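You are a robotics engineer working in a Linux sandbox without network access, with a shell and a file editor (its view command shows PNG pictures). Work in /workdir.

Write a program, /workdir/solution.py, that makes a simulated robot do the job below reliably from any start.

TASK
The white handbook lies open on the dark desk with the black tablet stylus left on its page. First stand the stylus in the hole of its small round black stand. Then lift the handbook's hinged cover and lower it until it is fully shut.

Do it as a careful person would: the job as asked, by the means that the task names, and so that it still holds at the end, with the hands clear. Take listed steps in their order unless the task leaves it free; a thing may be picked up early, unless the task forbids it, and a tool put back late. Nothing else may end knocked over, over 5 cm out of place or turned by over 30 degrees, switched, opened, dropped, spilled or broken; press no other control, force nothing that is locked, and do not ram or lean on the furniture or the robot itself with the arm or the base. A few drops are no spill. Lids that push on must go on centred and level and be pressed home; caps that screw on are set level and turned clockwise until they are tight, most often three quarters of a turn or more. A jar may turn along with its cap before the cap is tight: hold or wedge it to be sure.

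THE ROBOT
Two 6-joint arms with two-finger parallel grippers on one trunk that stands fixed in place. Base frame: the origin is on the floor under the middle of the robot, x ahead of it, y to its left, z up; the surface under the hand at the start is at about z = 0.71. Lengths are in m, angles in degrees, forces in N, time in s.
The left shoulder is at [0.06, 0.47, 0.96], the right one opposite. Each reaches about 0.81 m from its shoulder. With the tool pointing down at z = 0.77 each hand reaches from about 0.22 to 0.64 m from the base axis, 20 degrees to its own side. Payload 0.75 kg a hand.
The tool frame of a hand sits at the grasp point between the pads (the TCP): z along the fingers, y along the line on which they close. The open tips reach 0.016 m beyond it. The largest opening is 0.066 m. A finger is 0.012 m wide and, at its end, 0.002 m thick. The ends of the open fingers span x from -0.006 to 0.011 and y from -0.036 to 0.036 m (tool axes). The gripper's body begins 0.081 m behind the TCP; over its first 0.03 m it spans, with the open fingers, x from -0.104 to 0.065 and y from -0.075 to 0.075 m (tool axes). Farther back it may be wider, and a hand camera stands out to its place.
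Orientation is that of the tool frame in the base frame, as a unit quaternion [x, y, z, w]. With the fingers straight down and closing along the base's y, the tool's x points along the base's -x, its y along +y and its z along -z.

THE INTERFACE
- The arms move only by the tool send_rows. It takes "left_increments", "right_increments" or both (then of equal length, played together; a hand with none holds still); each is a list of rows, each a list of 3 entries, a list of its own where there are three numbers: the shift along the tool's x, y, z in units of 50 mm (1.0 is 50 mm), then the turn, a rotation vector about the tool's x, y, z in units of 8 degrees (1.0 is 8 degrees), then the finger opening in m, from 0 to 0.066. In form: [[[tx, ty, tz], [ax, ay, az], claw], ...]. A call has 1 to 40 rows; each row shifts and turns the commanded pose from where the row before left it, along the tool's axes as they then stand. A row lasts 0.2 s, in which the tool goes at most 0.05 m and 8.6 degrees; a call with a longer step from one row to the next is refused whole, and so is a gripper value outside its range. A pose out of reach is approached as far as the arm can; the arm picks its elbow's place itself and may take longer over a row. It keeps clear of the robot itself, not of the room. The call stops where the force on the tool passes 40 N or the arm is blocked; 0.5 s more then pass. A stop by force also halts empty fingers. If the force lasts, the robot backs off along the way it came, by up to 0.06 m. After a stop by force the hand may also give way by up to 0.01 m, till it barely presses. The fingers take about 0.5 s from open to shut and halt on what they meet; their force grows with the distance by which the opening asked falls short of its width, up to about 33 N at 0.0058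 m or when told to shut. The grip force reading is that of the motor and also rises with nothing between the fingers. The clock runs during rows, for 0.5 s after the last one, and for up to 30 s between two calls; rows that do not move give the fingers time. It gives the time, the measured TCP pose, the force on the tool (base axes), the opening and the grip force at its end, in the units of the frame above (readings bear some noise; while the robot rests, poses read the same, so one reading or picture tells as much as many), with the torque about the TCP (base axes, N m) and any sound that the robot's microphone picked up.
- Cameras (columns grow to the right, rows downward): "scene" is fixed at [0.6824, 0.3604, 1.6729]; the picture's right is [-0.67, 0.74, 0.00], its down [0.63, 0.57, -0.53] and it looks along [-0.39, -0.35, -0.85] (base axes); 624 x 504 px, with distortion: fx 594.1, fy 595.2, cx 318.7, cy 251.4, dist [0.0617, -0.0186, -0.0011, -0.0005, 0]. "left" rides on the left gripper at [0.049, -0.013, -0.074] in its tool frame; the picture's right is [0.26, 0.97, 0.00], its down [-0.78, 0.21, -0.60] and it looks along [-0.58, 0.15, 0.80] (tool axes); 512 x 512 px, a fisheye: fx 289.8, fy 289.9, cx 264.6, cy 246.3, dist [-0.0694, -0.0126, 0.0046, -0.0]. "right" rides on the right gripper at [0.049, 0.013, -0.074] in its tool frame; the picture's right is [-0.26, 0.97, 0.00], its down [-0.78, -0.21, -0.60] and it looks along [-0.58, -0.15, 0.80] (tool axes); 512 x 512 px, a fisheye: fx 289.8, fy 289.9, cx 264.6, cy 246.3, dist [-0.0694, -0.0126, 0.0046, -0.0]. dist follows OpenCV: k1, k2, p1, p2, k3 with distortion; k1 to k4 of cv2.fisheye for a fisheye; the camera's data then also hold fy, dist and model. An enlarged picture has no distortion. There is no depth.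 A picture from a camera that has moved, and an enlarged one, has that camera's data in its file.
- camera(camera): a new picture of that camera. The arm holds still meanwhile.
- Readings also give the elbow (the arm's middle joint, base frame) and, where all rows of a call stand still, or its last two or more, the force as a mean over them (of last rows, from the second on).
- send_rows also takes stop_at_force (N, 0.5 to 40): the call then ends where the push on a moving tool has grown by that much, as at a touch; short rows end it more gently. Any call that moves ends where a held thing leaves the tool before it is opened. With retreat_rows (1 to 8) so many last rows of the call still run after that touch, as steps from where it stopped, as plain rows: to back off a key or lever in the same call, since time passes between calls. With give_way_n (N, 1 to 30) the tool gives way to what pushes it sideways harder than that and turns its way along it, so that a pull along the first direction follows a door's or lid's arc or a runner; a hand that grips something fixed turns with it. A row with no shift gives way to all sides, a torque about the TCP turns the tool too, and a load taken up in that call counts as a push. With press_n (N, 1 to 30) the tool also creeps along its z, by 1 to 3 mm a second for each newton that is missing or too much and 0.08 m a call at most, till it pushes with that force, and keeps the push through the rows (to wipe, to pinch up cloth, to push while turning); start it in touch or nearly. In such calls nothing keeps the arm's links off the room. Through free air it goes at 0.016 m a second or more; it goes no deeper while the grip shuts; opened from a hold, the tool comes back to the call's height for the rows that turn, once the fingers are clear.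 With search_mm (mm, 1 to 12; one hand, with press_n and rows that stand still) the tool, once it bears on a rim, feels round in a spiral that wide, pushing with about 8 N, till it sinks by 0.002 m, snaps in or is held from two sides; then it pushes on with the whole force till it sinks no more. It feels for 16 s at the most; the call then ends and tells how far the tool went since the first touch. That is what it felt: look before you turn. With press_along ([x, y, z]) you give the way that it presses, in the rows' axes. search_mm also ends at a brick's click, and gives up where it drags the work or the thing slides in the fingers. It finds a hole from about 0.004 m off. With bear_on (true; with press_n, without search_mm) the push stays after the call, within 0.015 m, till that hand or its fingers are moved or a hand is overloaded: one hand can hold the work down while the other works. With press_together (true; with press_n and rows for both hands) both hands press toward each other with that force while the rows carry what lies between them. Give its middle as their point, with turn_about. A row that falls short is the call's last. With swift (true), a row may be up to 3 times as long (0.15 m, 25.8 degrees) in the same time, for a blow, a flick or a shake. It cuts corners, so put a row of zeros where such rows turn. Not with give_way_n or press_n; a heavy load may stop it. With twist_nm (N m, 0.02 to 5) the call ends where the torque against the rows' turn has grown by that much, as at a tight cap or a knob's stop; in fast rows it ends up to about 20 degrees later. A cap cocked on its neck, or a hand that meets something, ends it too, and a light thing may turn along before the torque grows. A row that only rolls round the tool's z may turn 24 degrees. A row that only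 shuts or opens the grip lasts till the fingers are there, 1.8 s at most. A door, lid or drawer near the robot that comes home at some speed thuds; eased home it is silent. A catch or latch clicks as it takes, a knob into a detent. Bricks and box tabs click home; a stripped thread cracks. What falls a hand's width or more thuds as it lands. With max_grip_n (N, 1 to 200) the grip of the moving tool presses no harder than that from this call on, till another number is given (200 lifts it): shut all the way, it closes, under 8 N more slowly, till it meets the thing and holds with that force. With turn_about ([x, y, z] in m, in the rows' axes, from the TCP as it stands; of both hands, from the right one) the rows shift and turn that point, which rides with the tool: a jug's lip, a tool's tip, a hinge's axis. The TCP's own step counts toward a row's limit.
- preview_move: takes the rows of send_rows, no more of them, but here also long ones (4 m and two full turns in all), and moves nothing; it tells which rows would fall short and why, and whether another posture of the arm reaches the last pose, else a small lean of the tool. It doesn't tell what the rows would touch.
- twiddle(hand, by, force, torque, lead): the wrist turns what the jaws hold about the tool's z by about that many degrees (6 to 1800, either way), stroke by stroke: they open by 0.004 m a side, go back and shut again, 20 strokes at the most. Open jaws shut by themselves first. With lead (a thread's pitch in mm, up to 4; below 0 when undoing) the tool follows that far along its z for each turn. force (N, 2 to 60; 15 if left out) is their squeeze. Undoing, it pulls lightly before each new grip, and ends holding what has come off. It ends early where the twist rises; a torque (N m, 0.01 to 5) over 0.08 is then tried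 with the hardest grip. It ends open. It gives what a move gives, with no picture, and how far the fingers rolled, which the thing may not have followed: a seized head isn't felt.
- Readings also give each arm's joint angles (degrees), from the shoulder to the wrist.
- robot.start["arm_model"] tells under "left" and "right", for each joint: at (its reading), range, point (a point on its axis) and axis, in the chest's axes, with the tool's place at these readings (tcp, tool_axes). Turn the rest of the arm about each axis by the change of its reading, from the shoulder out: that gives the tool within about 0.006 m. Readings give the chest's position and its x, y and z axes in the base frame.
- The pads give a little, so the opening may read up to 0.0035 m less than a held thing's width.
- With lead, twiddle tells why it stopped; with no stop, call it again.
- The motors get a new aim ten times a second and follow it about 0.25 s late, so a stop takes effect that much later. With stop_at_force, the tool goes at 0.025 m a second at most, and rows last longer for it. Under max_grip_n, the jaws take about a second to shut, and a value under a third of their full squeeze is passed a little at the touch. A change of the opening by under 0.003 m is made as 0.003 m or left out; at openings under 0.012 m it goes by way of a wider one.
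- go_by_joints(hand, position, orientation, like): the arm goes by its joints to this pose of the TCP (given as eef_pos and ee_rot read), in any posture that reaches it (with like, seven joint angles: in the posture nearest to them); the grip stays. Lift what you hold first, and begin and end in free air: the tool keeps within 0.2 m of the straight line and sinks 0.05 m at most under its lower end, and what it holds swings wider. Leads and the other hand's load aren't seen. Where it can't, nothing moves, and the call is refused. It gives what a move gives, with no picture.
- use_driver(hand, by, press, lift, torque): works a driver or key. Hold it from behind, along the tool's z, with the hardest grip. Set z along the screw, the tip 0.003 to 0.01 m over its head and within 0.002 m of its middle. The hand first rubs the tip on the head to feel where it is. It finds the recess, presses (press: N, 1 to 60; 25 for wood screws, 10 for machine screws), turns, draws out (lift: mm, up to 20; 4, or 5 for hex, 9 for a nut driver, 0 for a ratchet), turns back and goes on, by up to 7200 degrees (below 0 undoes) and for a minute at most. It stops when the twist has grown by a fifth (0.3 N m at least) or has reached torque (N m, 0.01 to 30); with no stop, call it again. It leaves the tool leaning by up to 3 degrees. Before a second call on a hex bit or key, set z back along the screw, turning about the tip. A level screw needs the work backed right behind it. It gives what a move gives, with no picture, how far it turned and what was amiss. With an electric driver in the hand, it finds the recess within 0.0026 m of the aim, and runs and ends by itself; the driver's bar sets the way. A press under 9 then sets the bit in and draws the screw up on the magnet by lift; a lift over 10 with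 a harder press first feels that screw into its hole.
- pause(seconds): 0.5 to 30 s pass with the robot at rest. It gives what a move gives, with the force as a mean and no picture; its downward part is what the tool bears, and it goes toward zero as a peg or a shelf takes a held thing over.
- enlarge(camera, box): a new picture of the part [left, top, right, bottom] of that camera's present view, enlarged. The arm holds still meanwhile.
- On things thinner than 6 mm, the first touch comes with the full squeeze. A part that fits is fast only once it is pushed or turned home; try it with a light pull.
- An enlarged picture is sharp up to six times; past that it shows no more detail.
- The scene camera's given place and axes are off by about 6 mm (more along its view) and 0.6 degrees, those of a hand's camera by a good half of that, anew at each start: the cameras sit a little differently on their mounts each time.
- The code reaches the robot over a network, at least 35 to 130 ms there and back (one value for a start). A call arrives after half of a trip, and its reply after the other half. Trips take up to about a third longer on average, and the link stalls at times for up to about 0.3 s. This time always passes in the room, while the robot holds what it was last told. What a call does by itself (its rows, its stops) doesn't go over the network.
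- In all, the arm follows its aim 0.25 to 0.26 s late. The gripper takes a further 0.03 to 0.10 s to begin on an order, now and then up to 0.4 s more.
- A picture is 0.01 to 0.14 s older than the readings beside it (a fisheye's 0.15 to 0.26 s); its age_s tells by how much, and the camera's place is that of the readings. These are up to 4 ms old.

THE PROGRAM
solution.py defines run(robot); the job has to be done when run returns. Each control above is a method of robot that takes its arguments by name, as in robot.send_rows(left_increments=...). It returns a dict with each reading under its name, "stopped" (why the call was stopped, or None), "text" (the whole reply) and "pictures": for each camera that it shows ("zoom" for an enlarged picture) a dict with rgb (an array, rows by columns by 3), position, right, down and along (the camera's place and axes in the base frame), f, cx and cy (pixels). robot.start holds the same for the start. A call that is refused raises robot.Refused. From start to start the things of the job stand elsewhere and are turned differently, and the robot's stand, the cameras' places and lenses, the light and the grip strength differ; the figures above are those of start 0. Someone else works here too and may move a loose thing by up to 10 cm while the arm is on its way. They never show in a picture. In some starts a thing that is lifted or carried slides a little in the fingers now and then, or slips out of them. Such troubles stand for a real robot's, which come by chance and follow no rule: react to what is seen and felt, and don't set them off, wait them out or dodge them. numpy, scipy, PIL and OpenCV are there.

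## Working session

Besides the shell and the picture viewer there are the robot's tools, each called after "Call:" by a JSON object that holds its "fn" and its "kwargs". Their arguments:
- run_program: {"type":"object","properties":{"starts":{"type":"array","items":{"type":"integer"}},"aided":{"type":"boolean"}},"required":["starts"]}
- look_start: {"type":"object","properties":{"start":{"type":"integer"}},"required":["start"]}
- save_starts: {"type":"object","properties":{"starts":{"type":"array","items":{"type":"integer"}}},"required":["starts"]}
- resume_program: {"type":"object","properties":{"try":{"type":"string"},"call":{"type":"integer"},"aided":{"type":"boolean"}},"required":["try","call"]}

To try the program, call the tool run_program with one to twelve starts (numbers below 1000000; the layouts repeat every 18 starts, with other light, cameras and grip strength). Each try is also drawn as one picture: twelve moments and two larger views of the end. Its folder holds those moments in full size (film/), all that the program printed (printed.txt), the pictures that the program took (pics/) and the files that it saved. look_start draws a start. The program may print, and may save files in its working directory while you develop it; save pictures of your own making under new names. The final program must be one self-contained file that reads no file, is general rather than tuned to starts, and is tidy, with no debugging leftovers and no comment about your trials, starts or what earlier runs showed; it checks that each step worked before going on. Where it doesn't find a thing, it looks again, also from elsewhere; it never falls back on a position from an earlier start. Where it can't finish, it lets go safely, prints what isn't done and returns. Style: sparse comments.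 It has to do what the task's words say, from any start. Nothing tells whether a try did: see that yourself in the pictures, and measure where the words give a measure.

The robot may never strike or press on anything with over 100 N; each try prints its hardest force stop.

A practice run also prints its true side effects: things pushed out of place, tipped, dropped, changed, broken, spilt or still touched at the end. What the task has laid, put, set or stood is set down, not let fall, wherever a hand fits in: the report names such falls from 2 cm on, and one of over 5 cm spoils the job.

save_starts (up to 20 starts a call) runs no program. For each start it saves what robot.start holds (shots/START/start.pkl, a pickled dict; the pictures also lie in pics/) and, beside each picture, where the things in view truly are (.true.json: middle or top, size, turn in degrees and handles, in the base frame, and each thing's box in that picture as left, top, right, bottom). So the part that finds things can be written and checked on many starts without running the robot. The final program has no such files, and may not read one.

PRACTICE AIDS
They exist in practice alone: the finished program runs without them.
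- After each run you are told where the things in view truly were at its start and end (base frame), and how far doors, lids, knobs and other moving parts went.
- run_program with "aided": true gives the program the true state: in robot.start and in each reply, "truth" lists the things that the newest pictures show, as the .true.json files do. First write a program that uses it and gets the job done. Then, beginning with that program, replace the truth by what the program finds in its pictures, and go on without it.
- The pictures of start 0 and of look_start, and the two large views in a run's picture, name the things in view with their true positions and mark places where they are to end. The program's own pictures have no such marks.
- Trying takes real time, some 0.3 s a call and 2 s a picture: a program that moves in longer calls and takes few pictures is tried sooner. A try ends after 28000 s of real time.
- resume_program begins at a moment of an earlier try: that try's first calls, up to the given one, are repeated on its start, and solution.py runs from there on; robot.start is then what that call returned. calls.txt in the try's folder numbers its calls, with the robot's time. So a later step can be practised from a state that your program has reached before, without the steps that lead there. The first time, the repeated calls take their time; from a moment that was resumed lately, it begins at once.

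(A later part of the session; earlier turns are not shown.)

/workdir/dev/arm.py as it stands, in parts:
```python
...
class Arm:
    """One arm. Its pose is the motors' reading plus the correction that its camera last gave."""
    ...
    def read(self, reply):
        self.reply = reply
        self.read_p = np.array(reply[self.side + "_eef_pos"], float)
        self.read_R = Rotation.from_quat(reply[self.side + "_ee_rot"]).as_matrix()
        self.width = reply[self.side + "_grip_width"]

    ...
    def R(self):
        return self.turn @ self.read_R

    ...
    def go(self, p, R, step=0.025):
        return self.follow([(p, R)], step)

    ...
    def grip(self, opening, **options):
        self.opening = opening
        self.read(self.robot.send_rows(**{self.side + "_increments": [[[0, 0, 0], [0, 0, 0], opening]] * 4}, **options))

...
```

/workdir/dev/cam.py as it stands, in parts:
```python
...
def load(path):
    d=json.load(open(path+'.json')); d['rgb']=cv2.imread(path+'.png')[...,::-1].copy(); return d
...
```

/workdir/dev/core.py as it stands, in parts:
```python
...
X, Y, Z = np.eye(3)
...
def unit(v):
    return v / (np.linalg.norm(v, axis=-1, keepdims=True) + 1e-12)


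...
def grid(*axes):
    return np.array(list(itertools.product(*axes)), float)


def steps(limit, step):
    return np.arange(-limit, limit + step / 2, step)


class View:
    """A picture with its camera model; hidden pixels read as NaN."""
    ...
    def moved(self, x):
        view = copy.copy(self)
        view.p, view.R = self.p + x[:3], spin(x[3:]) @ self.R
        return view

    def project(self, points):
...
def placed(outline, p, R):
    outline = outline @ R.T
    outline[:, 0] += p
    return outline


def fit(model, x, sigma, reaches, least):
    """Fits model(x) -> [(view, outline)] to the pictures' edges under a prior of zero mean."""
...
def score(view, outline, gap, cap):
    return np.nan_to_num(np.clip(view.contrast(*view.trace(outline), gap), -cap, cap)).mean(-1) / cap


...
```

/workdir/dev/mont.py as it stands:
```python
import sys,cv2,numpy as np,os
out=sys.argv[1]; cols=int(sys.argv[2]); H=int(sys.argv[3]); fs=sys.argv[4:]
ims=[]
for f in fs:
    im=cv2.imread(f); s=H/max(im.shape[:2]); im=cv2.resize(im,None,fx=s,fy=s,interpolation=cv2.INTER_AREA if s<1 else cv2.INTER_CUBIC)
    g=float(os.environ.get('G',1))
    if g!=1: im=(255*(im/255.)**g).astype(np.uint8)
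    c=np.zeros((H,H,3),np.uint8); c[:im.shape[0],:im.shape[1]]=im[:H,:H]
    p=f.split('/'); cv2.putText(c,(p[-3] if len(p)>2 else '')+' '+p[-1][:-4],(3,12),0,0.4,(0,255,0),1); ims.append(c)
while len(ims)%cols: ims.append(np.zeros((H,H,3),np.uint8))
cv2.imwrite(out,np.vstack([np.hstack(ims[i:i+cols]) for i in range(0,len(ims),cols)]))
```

View /workdir/dev/m.png

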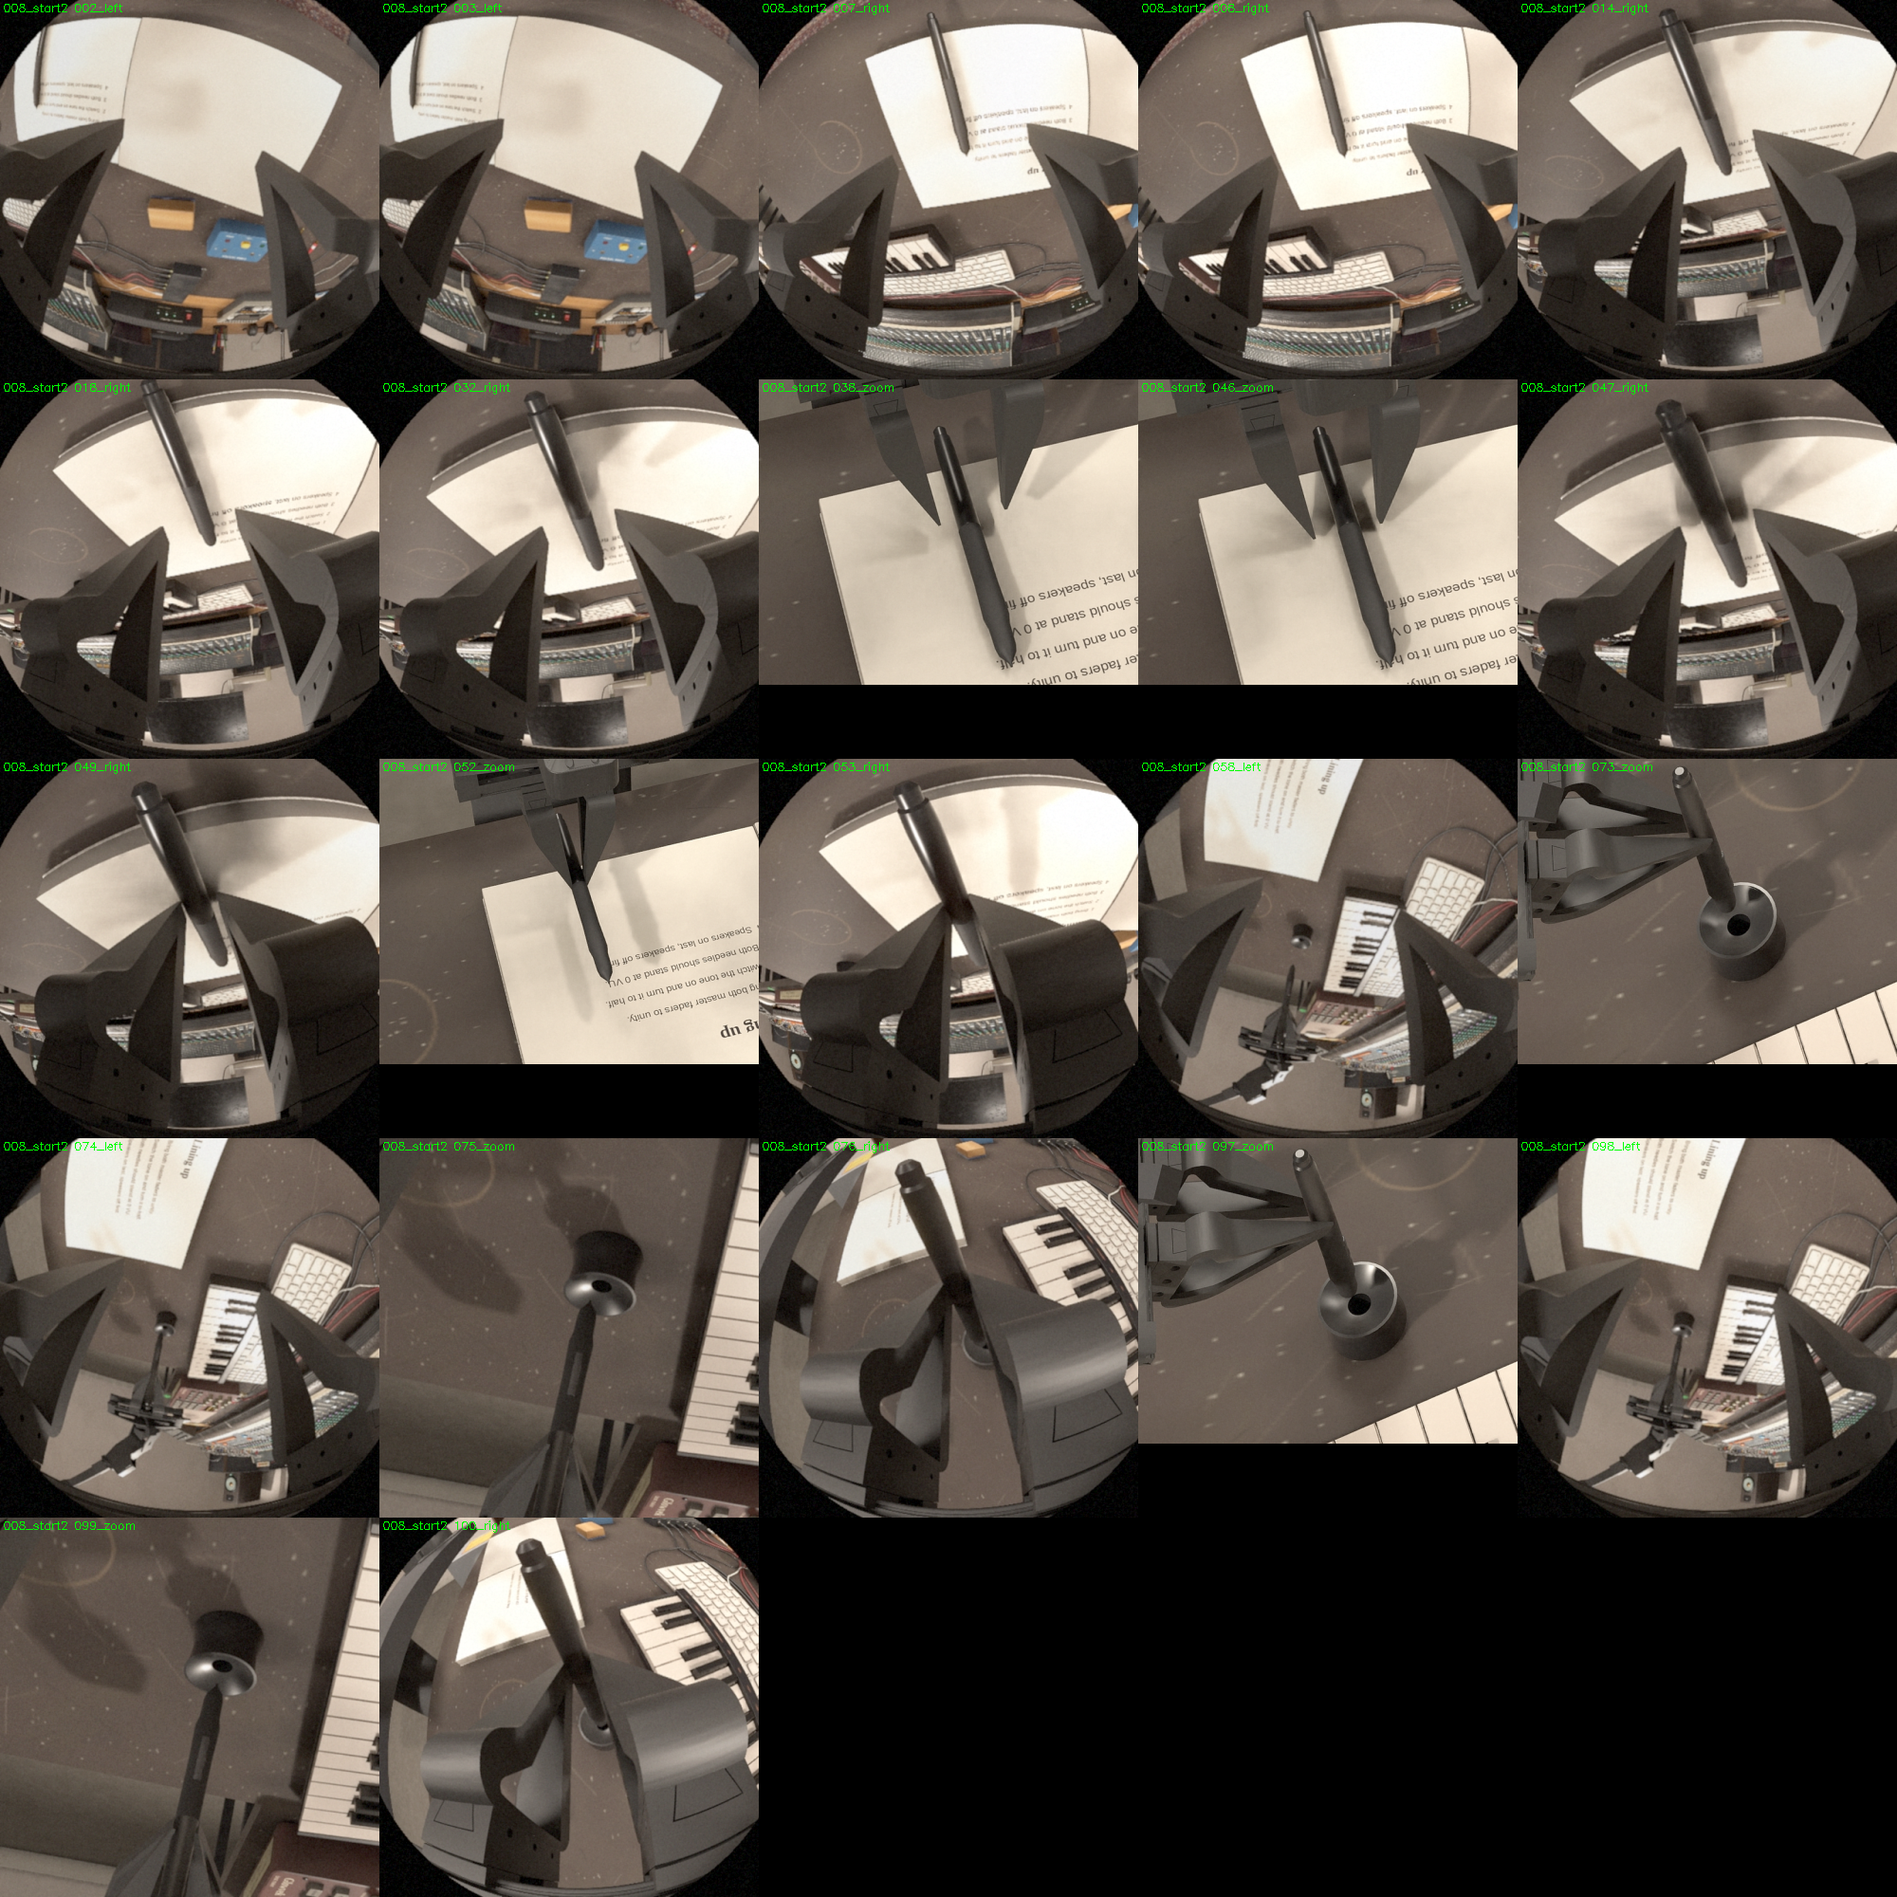

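```bash
cd /workdir/dev; cat > e7.py <<'EOF'
np.set_printoptions(suppress=True,linewidth=200,precision=1)
def truth(r): return {t['name']:t for t in r.get('truth',[])}
def run(robot):
    h=Arm(robot,'right'); h.grip(0.0); print(h.reply['text'][:900]); print(h.reply.keys())
    for i in range(2): h.grip(0.0); print(h.reply['text'][:500])
EOF
cd ..; cat dev/core.py dev/arm.py dev/e7.py > solution.py
```

```text
(no output)
```

Call:
{"fn": "resume_program", "kwargs": {"try": "008_start2", "call": 43, "aided": true}}

```text
start 2: the program ran to its end; ended at 36 s after 3 calls; force stops 1, the hardest at 40 N; side effects: stylus is still touched; handbook is still touched; picture: runs/009_start2/film.png
truly, at the start (base frame, m): stylus middle [0.344, -0.037, 0.73], turned -90.0 degrees; pen stand middle [0.49, -0.245, 0.723], turned -159.0 degrees; handbook cover middle [0.39, 0.219, 0.744], turned to 170.0 degrees (shut 0.0, open 170.0); handbook middle [0.39, 0.0, 0.717], turned -90.0 degrees; felt cleaning block middle [0.56, 0.2, 0.726], turned -78.0 degrees; test button middle [0.582, 0.335, 0.746], slid to -0.0 (shut 0.0, open 0.002)
truly, at the end (base frame, m): stylus middle [0.345, -0.037, 0.73], turned -90.0 degrees; pen stand middle [0.49, -0.245, 0.723], turned -159.0 degrees; handbook cover middle [0.391, 0.221, 0.744], turned to 170.0 degrees (shut 0.0, open 170.0); handbook middle [0.391, 0.001, 0.717], turned -90.0 degrees; low c piano key middle [0.576, -0.122, 0.734], turned to -0.0 degrees (shut 0.0, open 4.0); low d piano key middle [0.575, -0.145, 0.734], turned to -0.0 degrees (shut 0.0, open 4.0); low e piano key middle [0.583, -0.167, 0.734], turned to -0.0 degrees (shut 0.0, open 4.0); low c sharp piano key middle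 [0.598, -0.131, 0.739], turned to -0.0 degrees (shut 0.0, open 4.0); low d sharp piano key middle [0.601, -0.152, 0.739], turned to -0.0 degrees (shut 0.0, open 4.0); low f piano key middle [0.585, -0.185, 0.734], turned to -0.0 degrees (shut 0.0, open 4.0); low g piano key middle [0.584, -0.208, 0.734], turned to -0.0 degrees (shut 0.0, open 4.0); ctrl key middle [0.643, -0.027, 0.718], slid to -0.0 (shut 0.0, open 0.002); fn key middle [0.647, -0.051, 0.718], slid to -0.0 (shut 0.0, open 0.002); low f sharp piano key middle [0.607, -0.194, 0.739], turned to -0.0 degrees (shut 0.0, open 4.0); low a piano key middle [0.587, -0.23, 0.734], turned to -0.0 degrees (shut 0.0, open 4.0); felt cleaning block middle [0.56, 0.2, 0.726], turned -78.0 degrees
truly, parts that move: handbook cover turns from 0 (shut) to 170 (open) degrees: 170 at the start, 170 to 170 on the way, 170 at the end; test button slides from 0 (shut) to 2 (open) mm: -0 at the start, -0 to -0 on the way, -0 at the end; ctrl key slides from 0 (shut) to 2 (open) mm: -0 at the start, -0 to -0 on the way, -0 at the end; low c piano key turns from 0 (shut) to 4 (open) degrees: -0 at the start, -0 to -0 on the way, -0 at the end; fn key slides from 0 (shut) to 2 (open) mm: -0 at the start, -0 to -0 on the way, -0 at the end; shift key slides from 0 (shut) to 2 (open) mm: -0 at the start, -0 to -0 on the way, -0 at the end; caps key slides from 0 (shut) to 2 (open) mm: -0 at the start, -0 to -0 on the way, -0 at the end; low d piano key turns from 0 (shut) to 4 (open) degrees: -0 at the start, -0 to -0 on the way, -0 at the end
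time: 32.6
left_eef_pos: [0.36, 0.2544, 0.976]
left_ee_rot: [0.004, 1.0, 0.015, -0.024]
left_wrist_force: [4.1, -3.7, 3.4]
left_mean force: [3.8, -3.06, -2.19]
left_torque: [0.26, 0.2, 0.03]
left_grip_width: 0.066
left_finger_force: 0.1
left_joint angles: [35.6, 6.1, 0.0, 98.8, 0.2, 78.5, 35.0]
left_elbow: [0.1339, 0.417, 1.2521]
right_eef_pos: [0.332, -0.0458, 0.7408]
right_ee_rot: [0.026, 0.967, -0.005, 0.253]
right_wrist_force: [-0.2, 3.0, -1.3]
right_mean force: [-7.45, -13.47, 14.99]
right_torque: [-0.32, -0.08, -0.14]
right_grip_width: 0.0167
right_finger_force: 0.1
right_joint angles: [67.8, 44.9, 0.0, 90.9, -43.1, 42.4, 103.0]
right_elbow: [0.1561, -0.2349, 1.13]
right joints allow a turn about the tool's z of: [70.0, -160.0]
chest position: [-0.0001, -0.0002, 0.9601]
chest axes: [[1.0, 0.0, 0.0], [0.0, 1.0, 0.0], [0.0, 0.0, 1.0]]
stops so far: 1, the hardest at 40 N
stopped in r
dict_keys(['stopped', 'text', 'time', 'left_eef_pos', 'left_ee_rot', 'left_wrist_force', 'left_mean force', 'left_torque', 'left_grip_width', 'left_finger_force', 'left_joint angles', 'left_elbow', 'right_eef_pos', 'right_ee_rot', 'right_wrist_force', 'right_mean force', 'right_torque', 'right_grip_width', 'right_finger_force', 'right_joint angles', 'right_elbow', "right joints allow a turn about the tool's z of", 'chest position', 'chest axes', 'stops so far', 'stopped in row 1 (right hand)', 'truth', 'pictures'])
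time: 34.2
left_eef_pos: [0.3599, 0.2545, 0.9758]
left_ee_rot: [0.004, 1.0, 0.015, -0.024]
left_wrist_force: [3.5, -4.1, 2.9]
left_mean force: [3.82, -3.62, 2.92]
left_torque: [0.23, 0.18, 0.01]
left_grip_width: 0.066
left_finger_force: 0.1
left_joint angles: [35.6, 6.1, 0.0, 98.8, 0.2, 78.5, 35.0]
left_elbow: [0.1339, 0.417, 1.2521]
right_eef_pos: [0.332, -0.046, 0.7408]
right_ee_rot: [0.027, 0.967, -0.005, 0.252]
right_wrist_force: [2.4, 4.6, 0.0]
right_mean force: [0.91, 3.1, 0.21]
right_torq
time: 35.5
left_eef_pos: [0.3599, 0.2546, 0.9757]
left_ee_rot: [0.004, 1.0, 0.015, -0.024]
left_wrist_force: [3.2, -2.6, 2.3]
left_mean force: [3.16, -3.1, 2.6]
left_torque: [0.21, 0.14, -0.04]
left_grip_width: 0.066
left_finger_force: 0.1
left_joint angles: [35.6, 6.1, 0.0, 98.8, 0.2, 78.5, 35.0]
left_elbow: [0.1339, 0.417, 1.2521]
right_eef_pos: [0.332, -0.0461, 0.7408]
right_ee_rot: [0.027, 0.967, -0.005, 0.252]
right_wrist_force: [0.6, 2.9, 0.2]
right_mean force: [1.4, 3.94, 0.05]
right_torq
```

```bash
cd /workdir/dev; cat > e7.py <<'EOF'
np.set_printoptions(suppress=True,linewidth=200,precision=1)
def truth(r): return {t['name']:t for t in r.get('truth',[])}
def run(robot):
    h=Arm(robot,'right'); h.opening=0.0; P,R=h.p,h.R
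    def say(tag):
        T=truth(h.reply); t=T.get('stylus',{})
        print(tag,'p',h.p*1e3,'a-r',(h.aim[0]-h.read_p)*1e3,'w',h.width,'F',h.reply['right_wrist_force'],t.get('centre'),t.get('yaw'),t.get('tilt'),t.get('foot_top_z'),T.get('pen stand',{}).get('centre'),T.get('pen stand',{}).get('tilt'))
    for z in range(3,40,3):
        h.go(P+[0,0,-z*1e-3],R,0.003); say('z%d'%z)
    robot.enlarge(camera='left',box=[150,200,300,350])
    h.grip(0.04); say('open'); h.grip(0.04); say('open')
    h.go(h.aim[0]-0.08*R[:,2]+[0,0,0.02],R,0.01); say('back'); robot.enlarge(camera='left',box=[150,200,300,350]); robot.camera(camera='right')
EOF
cd ..; cat dev/core.py dev/arm.py dev/e7.py > solution.py
```

```text
(no output)
```

Call:
{"fn": "resume_program", "kwargs": {"try": "008_start2", "call": 92, "aided": true}}

```text
start 2: the program ran to its end; ended at 88 s after 19 calls; force stops 1, the hardest at 40 N; side effects: none; picture: runs/010_start2/film.png
truly, at the start (base frame, m): stylus middle [0.344, -0.037, 0.73], turned -90.0 degrees; pen stand middle [0.49, -0.245, 0.723], turned -159.0 degrees; handbook cover middle [0.39, 0.219, 0.744], turned to 170.0 degrees (shut 0.0, open 170.0); handbook middle [0.39, 0.0, 0.717], turned -90.0 degrees; felt cleaning block middle [0.56, 0.2, 0.726], turned -78.0 degrees; test button middle [0.582, 0.335, 0.746], slid to -0.0 (shut 0.0, open 0.002)
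truly, at the end (base frame, m): stylus middle [0.487, -0.243, 0.79], turned 177.0 degrees; pen stand middle [0.49, -0.247, 0.723], turned -159.0 degrees; handbook cover middle [0.391, 0.221, 0.744], turned to 170.0 degrees (shut 0.0, open 170.0); high d piano key middle [0.596, -0.293, 0.734], turned to -0.0 degrees (shut 0.0, open 4.0); high e piano key middle [0.604, -0.315, 0.734], turned to -0.0 degrees (shut 0.0, open 4.0); high f piano key middle [0.607, -0.333, 0.734], turned to -0.0 degrees (shut 0.0, open 4.0); high g piano key middle [0.606, -0.357, 0.734], turned to -0.0 degrees (shut 0.0, open 4.0); high c piano key middle [0.598, -0.27, 0.734], turned to -0.0 degrees (shut 0.0, open 4.0); high a piano key middle [0.609, -0.378, 0.734], turned to -0.0 degrees (shut 0.0, open 4.0); low b piano key middle [0.595, -0.251, 0.734], turned to -0.0 degrees (shut 0.0, open 4.0); high d sharp piano key middle [0.623, -0.3, 0.739], turned to -0.0 degrees (shut 0.0, open 4.0); high c sharp piano key middle [0.62, -0.279, 0.739], turned to -0.0 degrees (shut 0.0, open 4.0); high f sharp piano key middle [0.629, -0.342, 0.739], turned to -0.0 degrees (shut 0.0, open 4.0); low a piano key middle [0.587, -0.23, 0.734], turned to -0.0 degrees (shut 0.0, open 4.0); high g sharp piano key middle [0.632, -0.364, 0.739], turned to -0.0 degrees (shut 0.0, open 4.0); high b piano key middle [0.617, -0.4, 0.734], turned to -0.0 degrees (shut 0.0, open 4.0)
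truly, parts that move: handbook cover turns from 0 (shut) to 170 (open) degrees: 170 at the start, 170 to 170 on the way, 170 at the end; test button slides from 0 (shut) to 2 (open) mm: -0 at the start, -0 to -0 on the way, -0 at the end; low c piano key turns from 0 (shut) to 4 (open) degrees: -0 at the start, -0 to -0 on the way, -0 at the end; low d piano key turns from 0 (shut) to 4 (open) degrees: -0 at the start, -0 to -0 on the way, -0 at the end; low e piano key turns from 0 (shut) to 4 (open) degrees: -0 at the start, -0 to -0 on the way, -0 at the end; low c sharp piano key turns from 0 (shut) to 4 (open) degrees: -0 at the start, -0 to -0 on the way, -0 at the end; low d sharp piano key turns from 0 (shut) to 4 (open) degrees: -0 at the start, -0 to -0 on the way, -0 at the end; low f piano key turns from 0 (shut) to 4 (open) degrees: -0 at the start, -0 to -0 on the way, -0 at the end
z3 p [ 497.1 -261.8  842.4] a-r [-0.3  0.6 -0.4] w 0.0095 F [-15.3, -1.4, 3.9] [0.49, -0.246, 0.82] 178.0 2 [0.743, 0.896] [0.49, -0.245, 0.723] 0
z6 p [ 497.2 -261.8  840.1] a-r [-0.4  0.6 -1.1] w 0.0095 F [-13.8, -0.8, 5.8] [0.49, -0.246, 0.817] 178.0 2 [0.741, 0.894] [0.49, -0.245, 0.723] 0
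z9 p [ 497.1 -261.7  836.7] a-r [-0.3  0.5 -0.7] w 0.0095 F [-13.8, -2.5, 5.1] [0.49, -0.246, 0.814] 178.0 2 [0.737, 0.891] [0.49, -0.245, 0.723] 0
z12 p [ 496.8 -261.9  834.3] a-r [ 0.   0.7 -1.3] w 0.0095 F [-10.1, -1.0, 5.1] [0.49, -0.246, 0.812] 178.0 2 [0.735, 0.888] [0.49, -0.245, 0.723] 0
z15 p [ 496.8 -261.9  830.8] a-r [ 0.   0.7 -0.8] w 0.0095 F [-11.7, -0.7, 6.9] [0.49, -0.246, 0.808] 178.0 1 [0.732, 0.885] [0.49, -0.245, 0.723] 0
z18 p [ 497.  -261.8  829.4] a-r [-0.2  0.6 -2.4] w 0.0095 F [-11.2, -1.2, 5.7] [0.49, -0.246, 0.807] 178.0 1 [0.73, 0.883] [0.49, -0.245, 0.723] 0
z21 p [ 496.7 -261.9  826. ] a-r [ 0.1  0.7 -2. ] w 0.0095 F [-11.8, -0.4, 6.5] [0.489, -0.246, 0.803] 178.0 1 [0.727, 0.88] [0.49, -0.247, 0.723] 0
z24 p [ 496.3 -262.1  823.1] a-r [ 0.5  0.9 -2.1] w 0.0095 F [-12.9, -1.0, 5.8] [0.489, -0.246, 0.8] 178.0 1 [0.724, 0.877] [0.489, -0.247, 0.723] 0
z27 p [ 497.4 -262.1  820.1] a-r [-0.6  0.9 -2.1] w 0.0095 F [-13.7, -1.4, 6.2] [0.49, -0.246, 0.797] 178.0 1 [0.721, 0.874] [0.489, -0.247, 0.723] 0
z30 p [ 497.5 -262.2  816.8] a-r [-0.7  1.  -1.8] w 0.0095 F [-11.4, -1.4, 6.2] [0.49, -0.246, 0.794] 178.0 1 [0.718, 0.871] [0.489, -0.247, 0.723] 0
z33 p [ 497.3 -262.2  813.6] a-r [-0.5  1.  -1.6] w 0.0095 F [-12.0, -1.1, 7.4] [0.49, -0.246, 0.791] 178.0 1 [0.715, 0.868] [0.49, -0.247, 0.723] 0
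z36 p [ 497.6 -261.9  812.9] a-r [-0.8  0.7 -3.9] w 0.0095 F [-13.4, -2.6, 8.3] [0.49, -0.246, 0.79] 178.0 1 [0.714, 0.867] [0.49, -0.247, 0.723] 0
z39 p [ 498.6 -261.7  812.7] a-r [-1.8  0.5 -6.7] w 0.0095 F [-14.1, -1.5, 12.0] [0.491, -0.245, 0.79] 177.0 1 [0.714, 0.867] [0.49, -0.247, 0.723] 0
open p [ 498.5 -262.5  808.7] a-r [-1.7  1.3 -2.7] w 0.0396 F [-11.2, -2.1, 5.2] [0.487, -0.243, 0.79] 177.0 4 [0.713, 0.867] [0.49, -0.247, 0.723] 0
open p [ 498.7 -262.5  808.6] a-r [-1.9  1.3 -2.6] w 0.0396 F [-9.4, -1.4, 5.2] [0.487, -0.243, 0.79] 177.0 4 [0.713, 0.867] [0.49, -0.247, 0.723] 0
back p [ 495.1 -330.5  851.7] a-r [-1.2 -0.3 13.7] w 0.0396 F [9.0, 0.1, -9.2] [0.487, -0.243, 0.79] 177.0 4 [0.713, 0.867] [0.49, -0.247, 0.723] 0
```

```bash
cd /workdir; grep -i "stopped in" runs/009_start2/printed.txt | cut -c1-400; G=0.7 python3 dev/mont.py dev/m.png 3 512 $(ls runs/010_start2/pics/*.png | tail -n 3)
```

```text
stopped in r
dict_keys(['stopped', 'text', 'time', 'left_eef_pos', 'left_ee_rot', 'left_wrist_force', 'left_mean force', 'left_torque', 'left_grip_width', 'left_finger_force', 'left_joint angles', 'left_elbow', 'right_eef_pos', 'right_ee_rot', 'right_wrist_force', 'right_mean force', 'right_torque', 'right_grip_width', 'right_finger_force', 'right_joint angles', 'right_elbow', "right joints allow a turn about 
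```

View /workdir/dev/m.png

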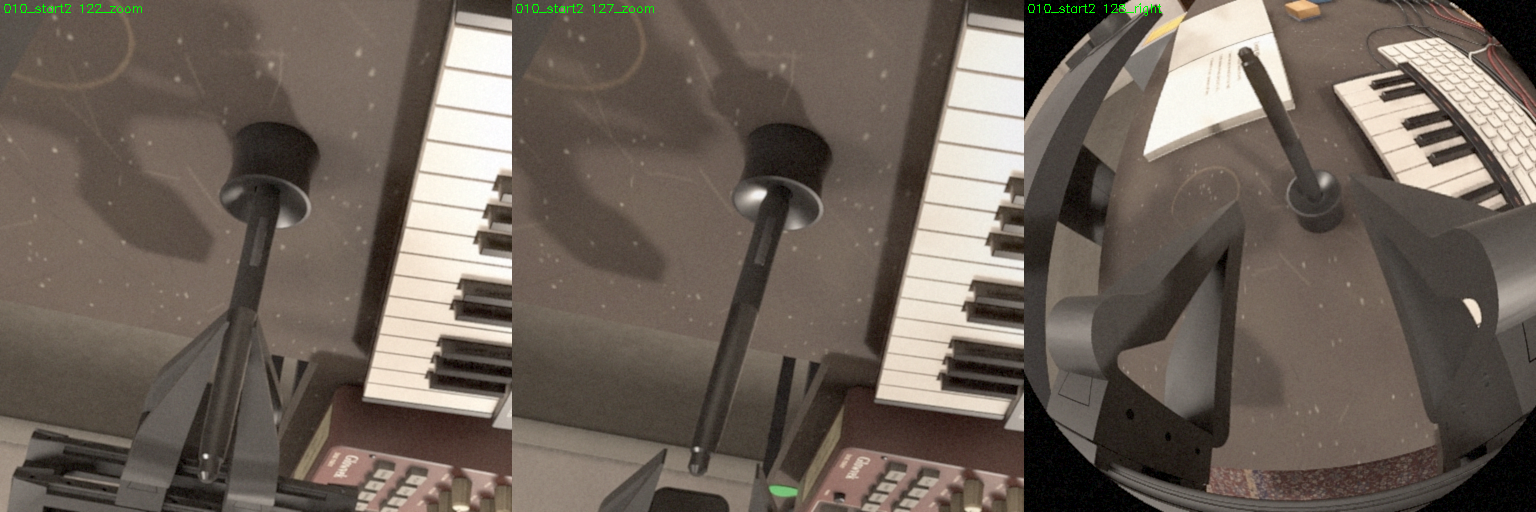

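```bash
cd /workdir/dev; cat > e7.py <<'EOF'
np.set_printoptions(suppress=True,linewidth=200,precision=1)
def truth(r): return {t['name']:t for t in r.get('truth',[])}
def run(robot):
    h=Arm(robot,'right'); h.opening=0.0; P,R=h.p,h.R
    def say(tag):
        T=truth(h.reply); t=T.get('stylus',{})
        print(tag,'p',h.p*1e3,'a-r',(h.aim[0]-h.read_p)*1e3,'w',h.width,t.get('centre'),t.get('yaw'),t.get('tilt'),t.get('foot_top_z'),T.get('pen stand',{}).get('centre'),T.get('pen stand',{}).get('tilt'))
    for off in ([0.005,0,0],[0,-0.007,0],[0.009,0,0]):
        T=truth(h.reply); d=np.array(T['pen stand']['centre'])-[0.49,-0.245,0.723]
        h.go(P+d+off+[0,0,0.04],R); h.go(P+d+off,R); say('top')
        for z in (8,12,16,20,24,32):
            h.go(P+d+off+[0,0,-z*1e-3],R,0.003); say('z%d'%z)
        h.go(h.aim[0]+[0,0,0.06],R,0.006); say('out')
EOF
cd ..; cat dev/core.py dev/arm.py dev/e7.py > solution.py
```

```text
(no output)
```

Call:
{"fn": "resume_program", "kwargs": {"try": "008_start2", "call": 92, "aided": true}}

```text
start 2: the program ran to its end; ended at 102 s after 27 calls; force stops 0; side effects: stylus is still touched; picture: runs/011_start2/film.png
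truly, at the start (base frame, m): stylus middle [0.344, -0.037, 0.73], turned -90.0 degrees; pen stand middle [0.49, -0.245, 0.723], turned -159.0 degrees; handbook cover middle [0.39, 0.219, 0.744], turned to 170.0 degrees (shut 0.0, open 170.0); handbook middle [0.39, 0.0, 0.717], turned -90.0 degrees; felt cleaning block middle [0.56, 0.2, 0.726], turned -78.0 degrees; test button middle [0.582, 0.335, 0.746], slid to -0.0 (shut 0.0, open 0.002)
truly, at the end (base frame, m): stylus middle [0.491, -0.257, 0.838], turned 163.0 degrees; pen stand middle [0.474, -0.246, 0.723], turned -160.0 degrees; handbook cover middle [0.391, 0.221, 0.744], turned to 170.0 degrees (shut 0.0, open 170.0); low a piano key middle [0.587, -0.23, 0.734], turned to -0.0 degrees (shut 0.0, open 4.0); low b piano key middle [0.595, -0.251, 0.734], turned to -0.0 degrees (shut 0.0, open 4.0); high c piano key middle [0.598, -0.27, 0.734], turned to -0.0 degrees (shut 0.0, open 4.0); high d piano key middle [0.596, -0.293, 0.734], turned to -0.0 degrees (shut 0.0, open 4.0); low g piano key middle [0.584, -0.208, 0.734], turned to -0.0 degrees (shut 0.0, open 4.0); low a sharp piano key middle [0.614, -0.236, 0.739], turned to -0.0 degrees (shut 0.0, open 4.0); high e piano key middle [0.604, -0.315, 0.734], turned to -0.0 degrees (shut 0.0, open 4.0); low f piano key middle [0.585, -0.185, 0.734], turned to -0.0 degrees (shut 0.0, open 4.0); high c sharp piano key middle [0.62, -0.279, 0.739], turned to -0.0 degrees (shut 0.0, open 4.0); low g sharp piano key middle [0.61, -0.215, 0.739], turned to -0.0 degrees (shut 0.0, open 4.0); high d sharp piano key middle [0.623, -0.3, 0.739], turned to -0.0 degrees (shut 0.0, open 4.0); low f sharp piano key middle [0.607, -0.194, 0.739], turned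 to -0.0 degrees (shut 0.0, open 4.0); high f piano key middle [0.607, -0.333, 0.734], turned to -0.0 degrees (shut 0.0, open 4.0)
truly, parts that move: handbook cover turns from 0 (shut) to 170 (open) degrees: 170 at the start, 170 to 170 on the way, 170 at the end; test button slides from 0 (shut) to 2 (open) mm: -0 at the start, -0 to -0 on the way, -0 at the end; low a piano key turns from 0 (shut) to 4 (open) degrees: -0 at the start, -0 to -0 on the way, -0 at the end; low b piano key turns from 0 (shut) to 4 (open) degrees: -0 at the start, -0 to -0 on the way, -0 at the end; low g piano key turns from 0 (shut) to 4 (open) degrees: -0 at the start, -0 to -0 on the way, -0 at the end; high c piano key turns from 0 (shut) to 4 (open) degrees: -0 at the start, -0 to -0 on the way, -0 at the end; high d piano key turns from 0 (shut) to 4 (open) degrees: -0 at the start, -0 to -0 on the way, -0 at the end; low f piano key turns from 0 (shut) to 4 (open) degrees: -0 at the start, -0 to -0 on the way, -0 at the end
, -0.245, 0.723] 0
z24 p [ 506.7 -260.4  835.1] a-r [ -4.8  -0.8 -14.2] w 0.0097 [0.499, -0.244, 0.813] 176.0 2 [0.736, 0.889] [0.49, -0.245, 0.723] 0
z32 p [ 508.2 -256.5  834.7] a-r [ -6.3  -4.7 -21.8] w 0.0099 [0.501, -0.241, 0.812] 171.0 5 [0.736, 0.889] [0.491, -0.245, 0.723] 0
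out p [ 502.1 -261.   857.1] a-r [-0.2 -0.2 15.8] w 0.0094 [0.495, -0.246, 0.835] 170.0 4 [0.758, 0.911] [0.488, -0.247, 0.723] 0
top p [ 499.2 -269.6  849.1] a-r [-4.3 -0.6 -4.2] w 0.0094 [0.492, -0.254, 0.827] 171.0 4 [0.75, 0.904] [0.488, -0.247, 0.723] 0
z8 p [ 498.3 -269.8  839.5] a-r [-3.4 -0.4 -2.6] w 0.0094 [0.491, -0.254, 0.817] 171.0 4 [0.74, 0.894] [0.488, -0.247, 0.723] 0
z12 p [ 498.2 -269.6  837.3] a-r [-3.3 -0.6 -4.4] w 0.0094 [0.491, -0.254, 0.815] 171.0 4 [0.738, 0.892] [0.488, -0.247, 0.723] 0
z16 p [ 498.6 -269.7  835.3] a-r [-3.7 -0.5 -6.4] w 0.0094 [0.492, -0.254, 0.813] 170.0 4 [0.736, 0.89] [0.488, -0.247, 0.723] 0
z20 p [ 499.3 -268.9  835.1] a-r [ -4.4  -1.3 -10.2] w 0.0094 [0.493, -0.253, 0.813] 170.0 4 [0.736, 0.89] [0.488, -0.247, 0.723] 0
z24 p [ 500.6 -268.5  834.7] a-r [ -5.7  -1.7 -13.8] w 0.0094 [0.493, -0.253, 0.813] 169.0 5 [0.736, 0.89] [0.489, -0.247, 0.723] 0
z32 p [ 502.7 -266.6  834. ] a-r [ -7.8  -3.6 -21.1] w 0.0094 [0.495, -0.251, 0.813] 166.0 6 [0.736, 0.889] [0.489, -0.247, 0.723] 0
out p [ 495.3 -270.9  860. ] a-r [-0.4  0.7 12.9] w 0.0094 [0.488, -0.256, 0.838] 166.0 7 [0.761, 0.914] [0.483, -0.251, 0.723] 0
top p [ 497.9 -269.5  846.3] a-r [ 1.   2.3 -1.4] w 0.0094 [0.491, -0.255, 0.824] 166.0 7 [0.748, 0.901] [0.483, -0.251, 0.723] 0
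z8 p [ 498.  -269.6  838.6] a-r [ 0.9  2.4 -1.7] w 0.0094 [0.491, -0.255, 0.817] 166.0 7 [0.74, 0.893] [0.483, -0.251, 0.723] 0
z12 p [ 498.7 -268.9  835.4] a-r [ 0.2  1.7 -2.5] w 0.0094 [0.492, -0.254, 0.814] 166.0 7 [0.737, 0.89] [0.483, -0.251, 0.723] 0
z16 p [ 499.4 -268.5  834.7] a-r [-0.5  1.3 -5.8] w 0.0094 [0.492, -0.253, 0.813] 165.0 7 [0.736, 0.889] [0.483, -0.251, 0.723] 0
z20 p [ 501.5 -267.2  834.2] a-r [-2.6  0.  -9.3] w 0.0094 [0.494, -0.252, 0.812] 164.0 8 [0.736, 0.889] [0.483, -0.251, 0.724] 0
z24 p [ 502.5 -265.4  833.6] a-r [ -3.6  -1.8 -12.7] w 0.0094 [0.495, -0.251, 0.812] 162.0 9 [0.736, 0.889] [0.483, -0.251, 0.724] 1
z32 p [ 501.7 -266.4  818.7] a-r [-2.8 -0.8 -5.8] w 0.0094 [0.494, -0.254, 0.798] 163.0 19 [0.723, 0.872] [0.481, -0.258, 0.735] 56
out p [ 497.7 -269.   859.4] a-r [ 1.2  1.8 13.5] w 0.0094 [0.491, -0.257, 0.838] 163.0 20 [0.764, 0.913] [0.474, -0.246, 0.723] 0
```

```bash
cd /workdir; head -9 runs/011_start2/printed.txt
```

```text
top p [ 502.5 -262.5  847.4] a-r [-0.6  1.3 -2.5] w 0.0095 [0.495, -0.247, 0.825] 178.0 2 [0.748, 0.901] [0.49, -0.245, 0.723] 0
z8 p [ 502.5 -262.2  839. ] a-r [-0.6  1.  -2.1] w 0.0095 [0.495, -0.246, 0.816] 178.0 2 [0.74, 0.893] [0.49, -0.245, 0.723] 0
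z12 p [ 502.8 -262.3  836. ] a-r [-0.9  1.1 -3.1] w 0.0095 [0.496, -0.246, 0.813] 178.0 2 [0.737, 0.89] [0.49, -0.245, 0.723] 0
z16 p [ 504.3 -261.8  835.6] a-r [-2.4  0.6 -6.7] w 0.0095 [0.497, -0.245, 0.813] 177.0 2 [0.737, 0.89] [0.49, -0.245, 0.723] 0
z20 p [ 505.2 -261.1  835.7] a-r [ -3.3  -0.1 -10.8] w 0.0095 [0.498, -0.245, 0.813] 177.0 2 [0.736, 0.89] [0.49, -0.245, 0.723] 0
z24 p [ 506.7 -260.4  835.1] a-r [ -4.8  -0.8 -14.2] w 0.0097 [0.499, -0.244, 0.813] 176.0 2 [0.736, 0.889] [0.49, -0.245, 0.723] 0
z32 p [ 508.2 -256.5  834.7] a-r [ -6.3  -4.7 -21.8] w 0.0099 [0.501, -0.241, 0.812] 171.0 5 [0.736, 0.889] [0.491, -0.245, 0.723] 0
out p [ 502.1 -261.   857.1] a-r [-0.2 -0.2 15.8] w 0.0094 [0.495, -0.246, 0.835] 170.0 4 [0.758, 0.911] [0.488, -0.247, 0.723] 0
top p [ 499.2 -269.6  849.1] a-r [-4.3 -0.6 -4.2] w 0.0094 [0.492, -0.254, 0.827] 171.0 4 [0.75, 0.904] [0.488, -0.247, 0.723] 0
```

```bash
cd /workdir/dev; cat > shapes.py <<'EOF'


def circle(radius, height, bright, n):
    t = np.linspace(0, 2 * np.pi, n, endpoint=False)
    out = np.stack([np.cos(t), np.sin(t), 0 * t], 1)
    return np.stack([radius * out + height * Z, np.cross(Z, out), bright * out], 1)


def silhouette(eye, base, axis, shape, stations):
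    """The outline of a dark turned body; its shape lists distances along the axis and radii."""
    s = np.asarray(stations)[:, None]
    radius = np.interp(s, *shape)
    slope = (np.interp(s + 3e-4, *shape) - np.interp(s - 3e-4, *shape)) / 6e-4
    centre = base + s * axis
    height = (eye - centre) @ axis[:, None]
    toward = eye - centre - height * axis
    cos = np.clip((radius + slope * height) / np.linalg.norm(toward, axis=1, keepdims=True), -0.99, 0.99)
    sides = []
    for sign in (1, -1):
        out = cos * unit(toward) + sign * np.sqrt(1 - cos ** 2) * np.cross(axis, unit(toward))
        normal = out - slope * axis
        sides.append(np.stack([centre + radius * out, np.cross(normal, unit(eye - centre)), normal], 1))
    return np.concatenate(sides)


STYLUS = np.array([[0, 3, 4, 12, 15, 24, 30, 50, 70, 86, 87, 130, 145, 146, 151.5, 153],
                   [0.4, 0.7, 1.3, 4.7, 5.2, 5.3, 6.5, 6.0, 5.9, 5.8, 5.4, 5.4, 4.5, 3.3, 3.2, 1.7]]) / 1000
EOF
cat > t10.py <<'EOF'
exec(open('core.py').read()+open('shapes.py').read())
from cam import load,true_of
np.set_printoptions(suppress=True,linewidth=200,precision=2)
def draw(v,rgb,o,ok=None,k=1):
    im=cv2.resize((255*(rgb[...,::-1]/255.)**0.6).astype(np.uint8),None,fx=k,fy=k,interpolation=cv2.INTER_CUBIC)
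    for i,u in enumerate(v.project(o[:,0])):
        if np.abs(u).max()<2000: cv2.circle(im,tuple(np.round((u+0.5)*k-0.5).astype(int)),1,(0,200,0) if ok is None or ok[i] else (0,0,255),-1)
    return im
def stand(g): return np.concatenate([circle(0.0057+g[0],0.7325+g[1],1,24),circle(0.0182+g[2],0.737,1,32),circle(0.0195+g[3],0.737,-1,32),circle(0.021+g[4],0.7105,1,32)])
ims=[]
for f,c in [('002_start3/pics/009_zoom',[0.371,-0.263,0]),('002_start3/pics/010_zoom',[0.371,-0.263,0])]+[(f'008_start2/pics/0{n}_zoom',[0.49,-0.245,0]) for n in (73,75,97,99)]:
    pic=load('../runs/'+f); v=View(pic); c=np.array(c)
    G=grid(steps(0.03,0.001),steps(0.03,0.001),[0]); O=placed(stand(np.zeros(5)),c,np.eye(3))
    sc=score(v,O[:24]+G[:,None,None]*X[:,None],5,0.6)+score(v,O[24:88]+G[:,None,None]*X[:,None],2,0.3)
    c=c+G[sc.argmax()]
    m=lambda x:[(v.moved(np.r_[x[:3],0,0,0]),placed(stand(x[3:]),c,np.eye(3)))]
    x,ok,C=fit(m,np.zeros(8),[0.003]*3+[0.001,0.003,0.001,0.0002,0.001],(8,6,4,3,2,2),0.08)
    print(f,round(sc.max(),2),x*1e3,[ok[a:b].sum() for a,b in ((0,24),(24,56),(56,88),(88,120))],v.f)
    u,o=m(x)[0]; im=draw(u,pic['rgb'],o,ok); q=u.project(c+[0,0,0.727]).astype(int); r=int(0.035*v.f[0]/np.linalg.norm(v.p-c-[0,0,0.73]))
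    im=cv2.getRectSubPix(im,(2*r,2*r),(float(q[0]),float(q[1]))); ims.append(cv2.resize(im,(500,500),interpolation=cv2.INTER_CUBIC))
cv2.imwrite('m.png',np.vstack([np.hstack(ims[:3]),np.hstack(ims[3:])]))
EOF
python3 t10.py
```

```text
002_start3/pics/009_zoom 0.94 [ 0.18  0.26 -0.84  0.38  0.91  0.76 -0.   -0.11] [np.int64(23), np.int64(4), np.int64(2), np.int64(3)] [755.5 755.5]
002_start3/pics/010_zoom 1.22 [ 0.14  0.2  -0.33  0.41  0.2  -0.31  0.03  0.45] [np.int64(24), np.int64(7), np.int64(7), np.int64(9)] [3358.5 3358.5]
008_start2/pics/073_zoom 1.19 [-0.62  0.49  0.1   0.34  1.31 -0.25  0.04  0.07] [np.int64(24), np.int64(9), np.int64(10), np.int64(18)] [2718.2 2718.2]
008_start2/pics/075_zoom 1.29 [ 0.88 -0.01  0.22 -0.14 -1.83  0.3  -0.03 -0.06] [np.int64(20), np.int64(8), np.int64(11), np.int64(4)] [949.9 949.9]
008_start2/pics/097_zoom 1.23 [ 0.25 -0.59 -0.11  0.31  1.37 -0.23  0.    0.03] [np.int64(22), np.int64(8), np.int64(8), np.int64(17)] [2718.2 2718.2]
008_start2/pics/099_zoom 1.19 [ 0.44  0.24  0.05 -0.13 -1.78  0.31 -0.01 -0.29] [np.int64(21), np.int64(8), np.int64(11), np.int64(5)] [949. 949.]
```

View /workdir/dev/m.png

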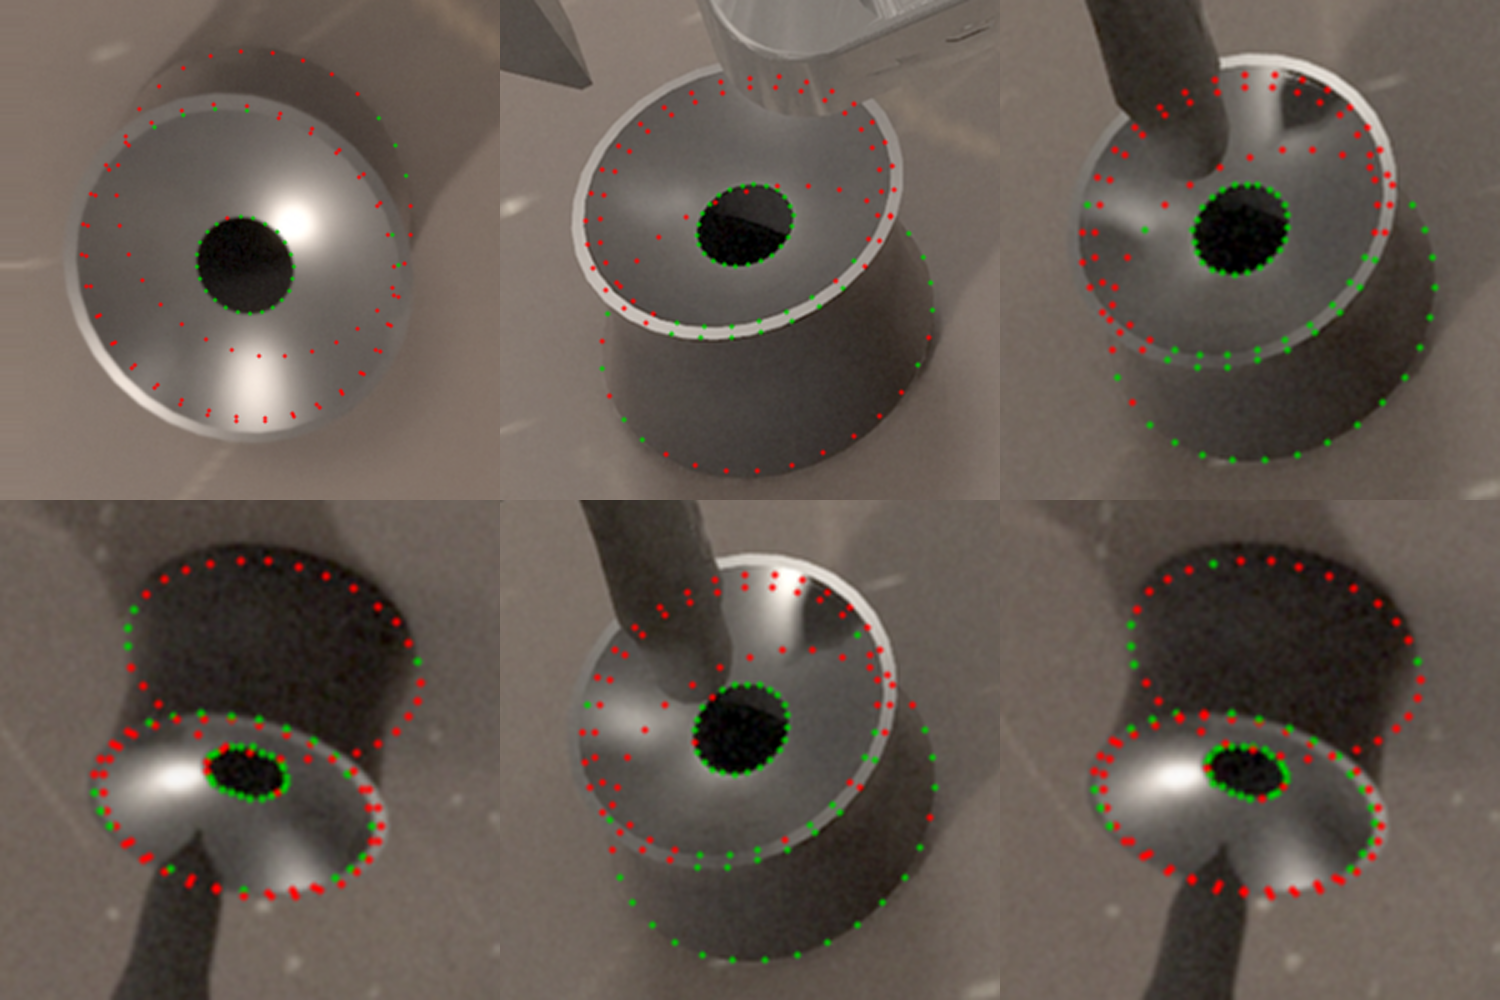

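```bash
cd /workdir/dev; sed -i 's/circle(0.0057+g\[0\],0.7325+g\[1\],1,24),circle(0.0182+g\[2\],0.737,1,32),circle(0.0195+g\[3\],0.737,-1,32),circle(0.021+g\[4\],0.7105,1,32)/circle(0.006+g[0],0.7315+g[1],1,24),circle(0.0195+g[2],0.7372,1,32),circle(0.021+g[3],0.7372,-1,32),circle(0.021+g[4],0.71,1,32)/' t10.py; python3 t10.py
```

```text
002_start3/pics/009_zoom 1.32 [ 0.74 -1.36 -2.55  0.15 -1.48  0.02  0.09  0.  ] [np.int64(20), np.int64(13), np.int64(10), np.int64(0)] [755.5 755.5]
002_start3/pics/010_zoom 1.82 [-0.29 -0.   -0.18  0.13 -0.81 -0.06  0.04  0.3 ] [np.int64(23), np.int64(23), np.int64(25), np.int64(7)] [3358.5 3358.5]
008_start2/pics/073_zoom 1.74 [-0.12 -0.15  0.19  0.06 -0.7  -0.15 -0.04  0.24] [np.int64(23), np.int64(28), np.int64(19), np.int64(9)] [2718.2 2718.2]
008_start2/pics/075_zoom 1.24 [-0.03 -0.07 -0.17 -0.36 -1.92 -0.19  0.02  0.13] [np.int64(22), np.int64(9), np.int64(11), np.int64(5)] [949.9 949.9]
008_start2/pics/097_zoom 1.64 [-0.18 -0.17  0.14  0.05 -0.59 -0.17 -0.02  0.28] [np.int64(22), np.int64(24), np.int64(22), np.int64(8)] [2718.2 2718.2]
008_start2/pics/099_zoom 1.26 [-0.38 -0.4   0.11 -0.33 -1.77 -0.24  0.02  0.13] [np.int64(21), np.int64(11), np.int64(11), np.int64(5)] [949. 949.]
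```

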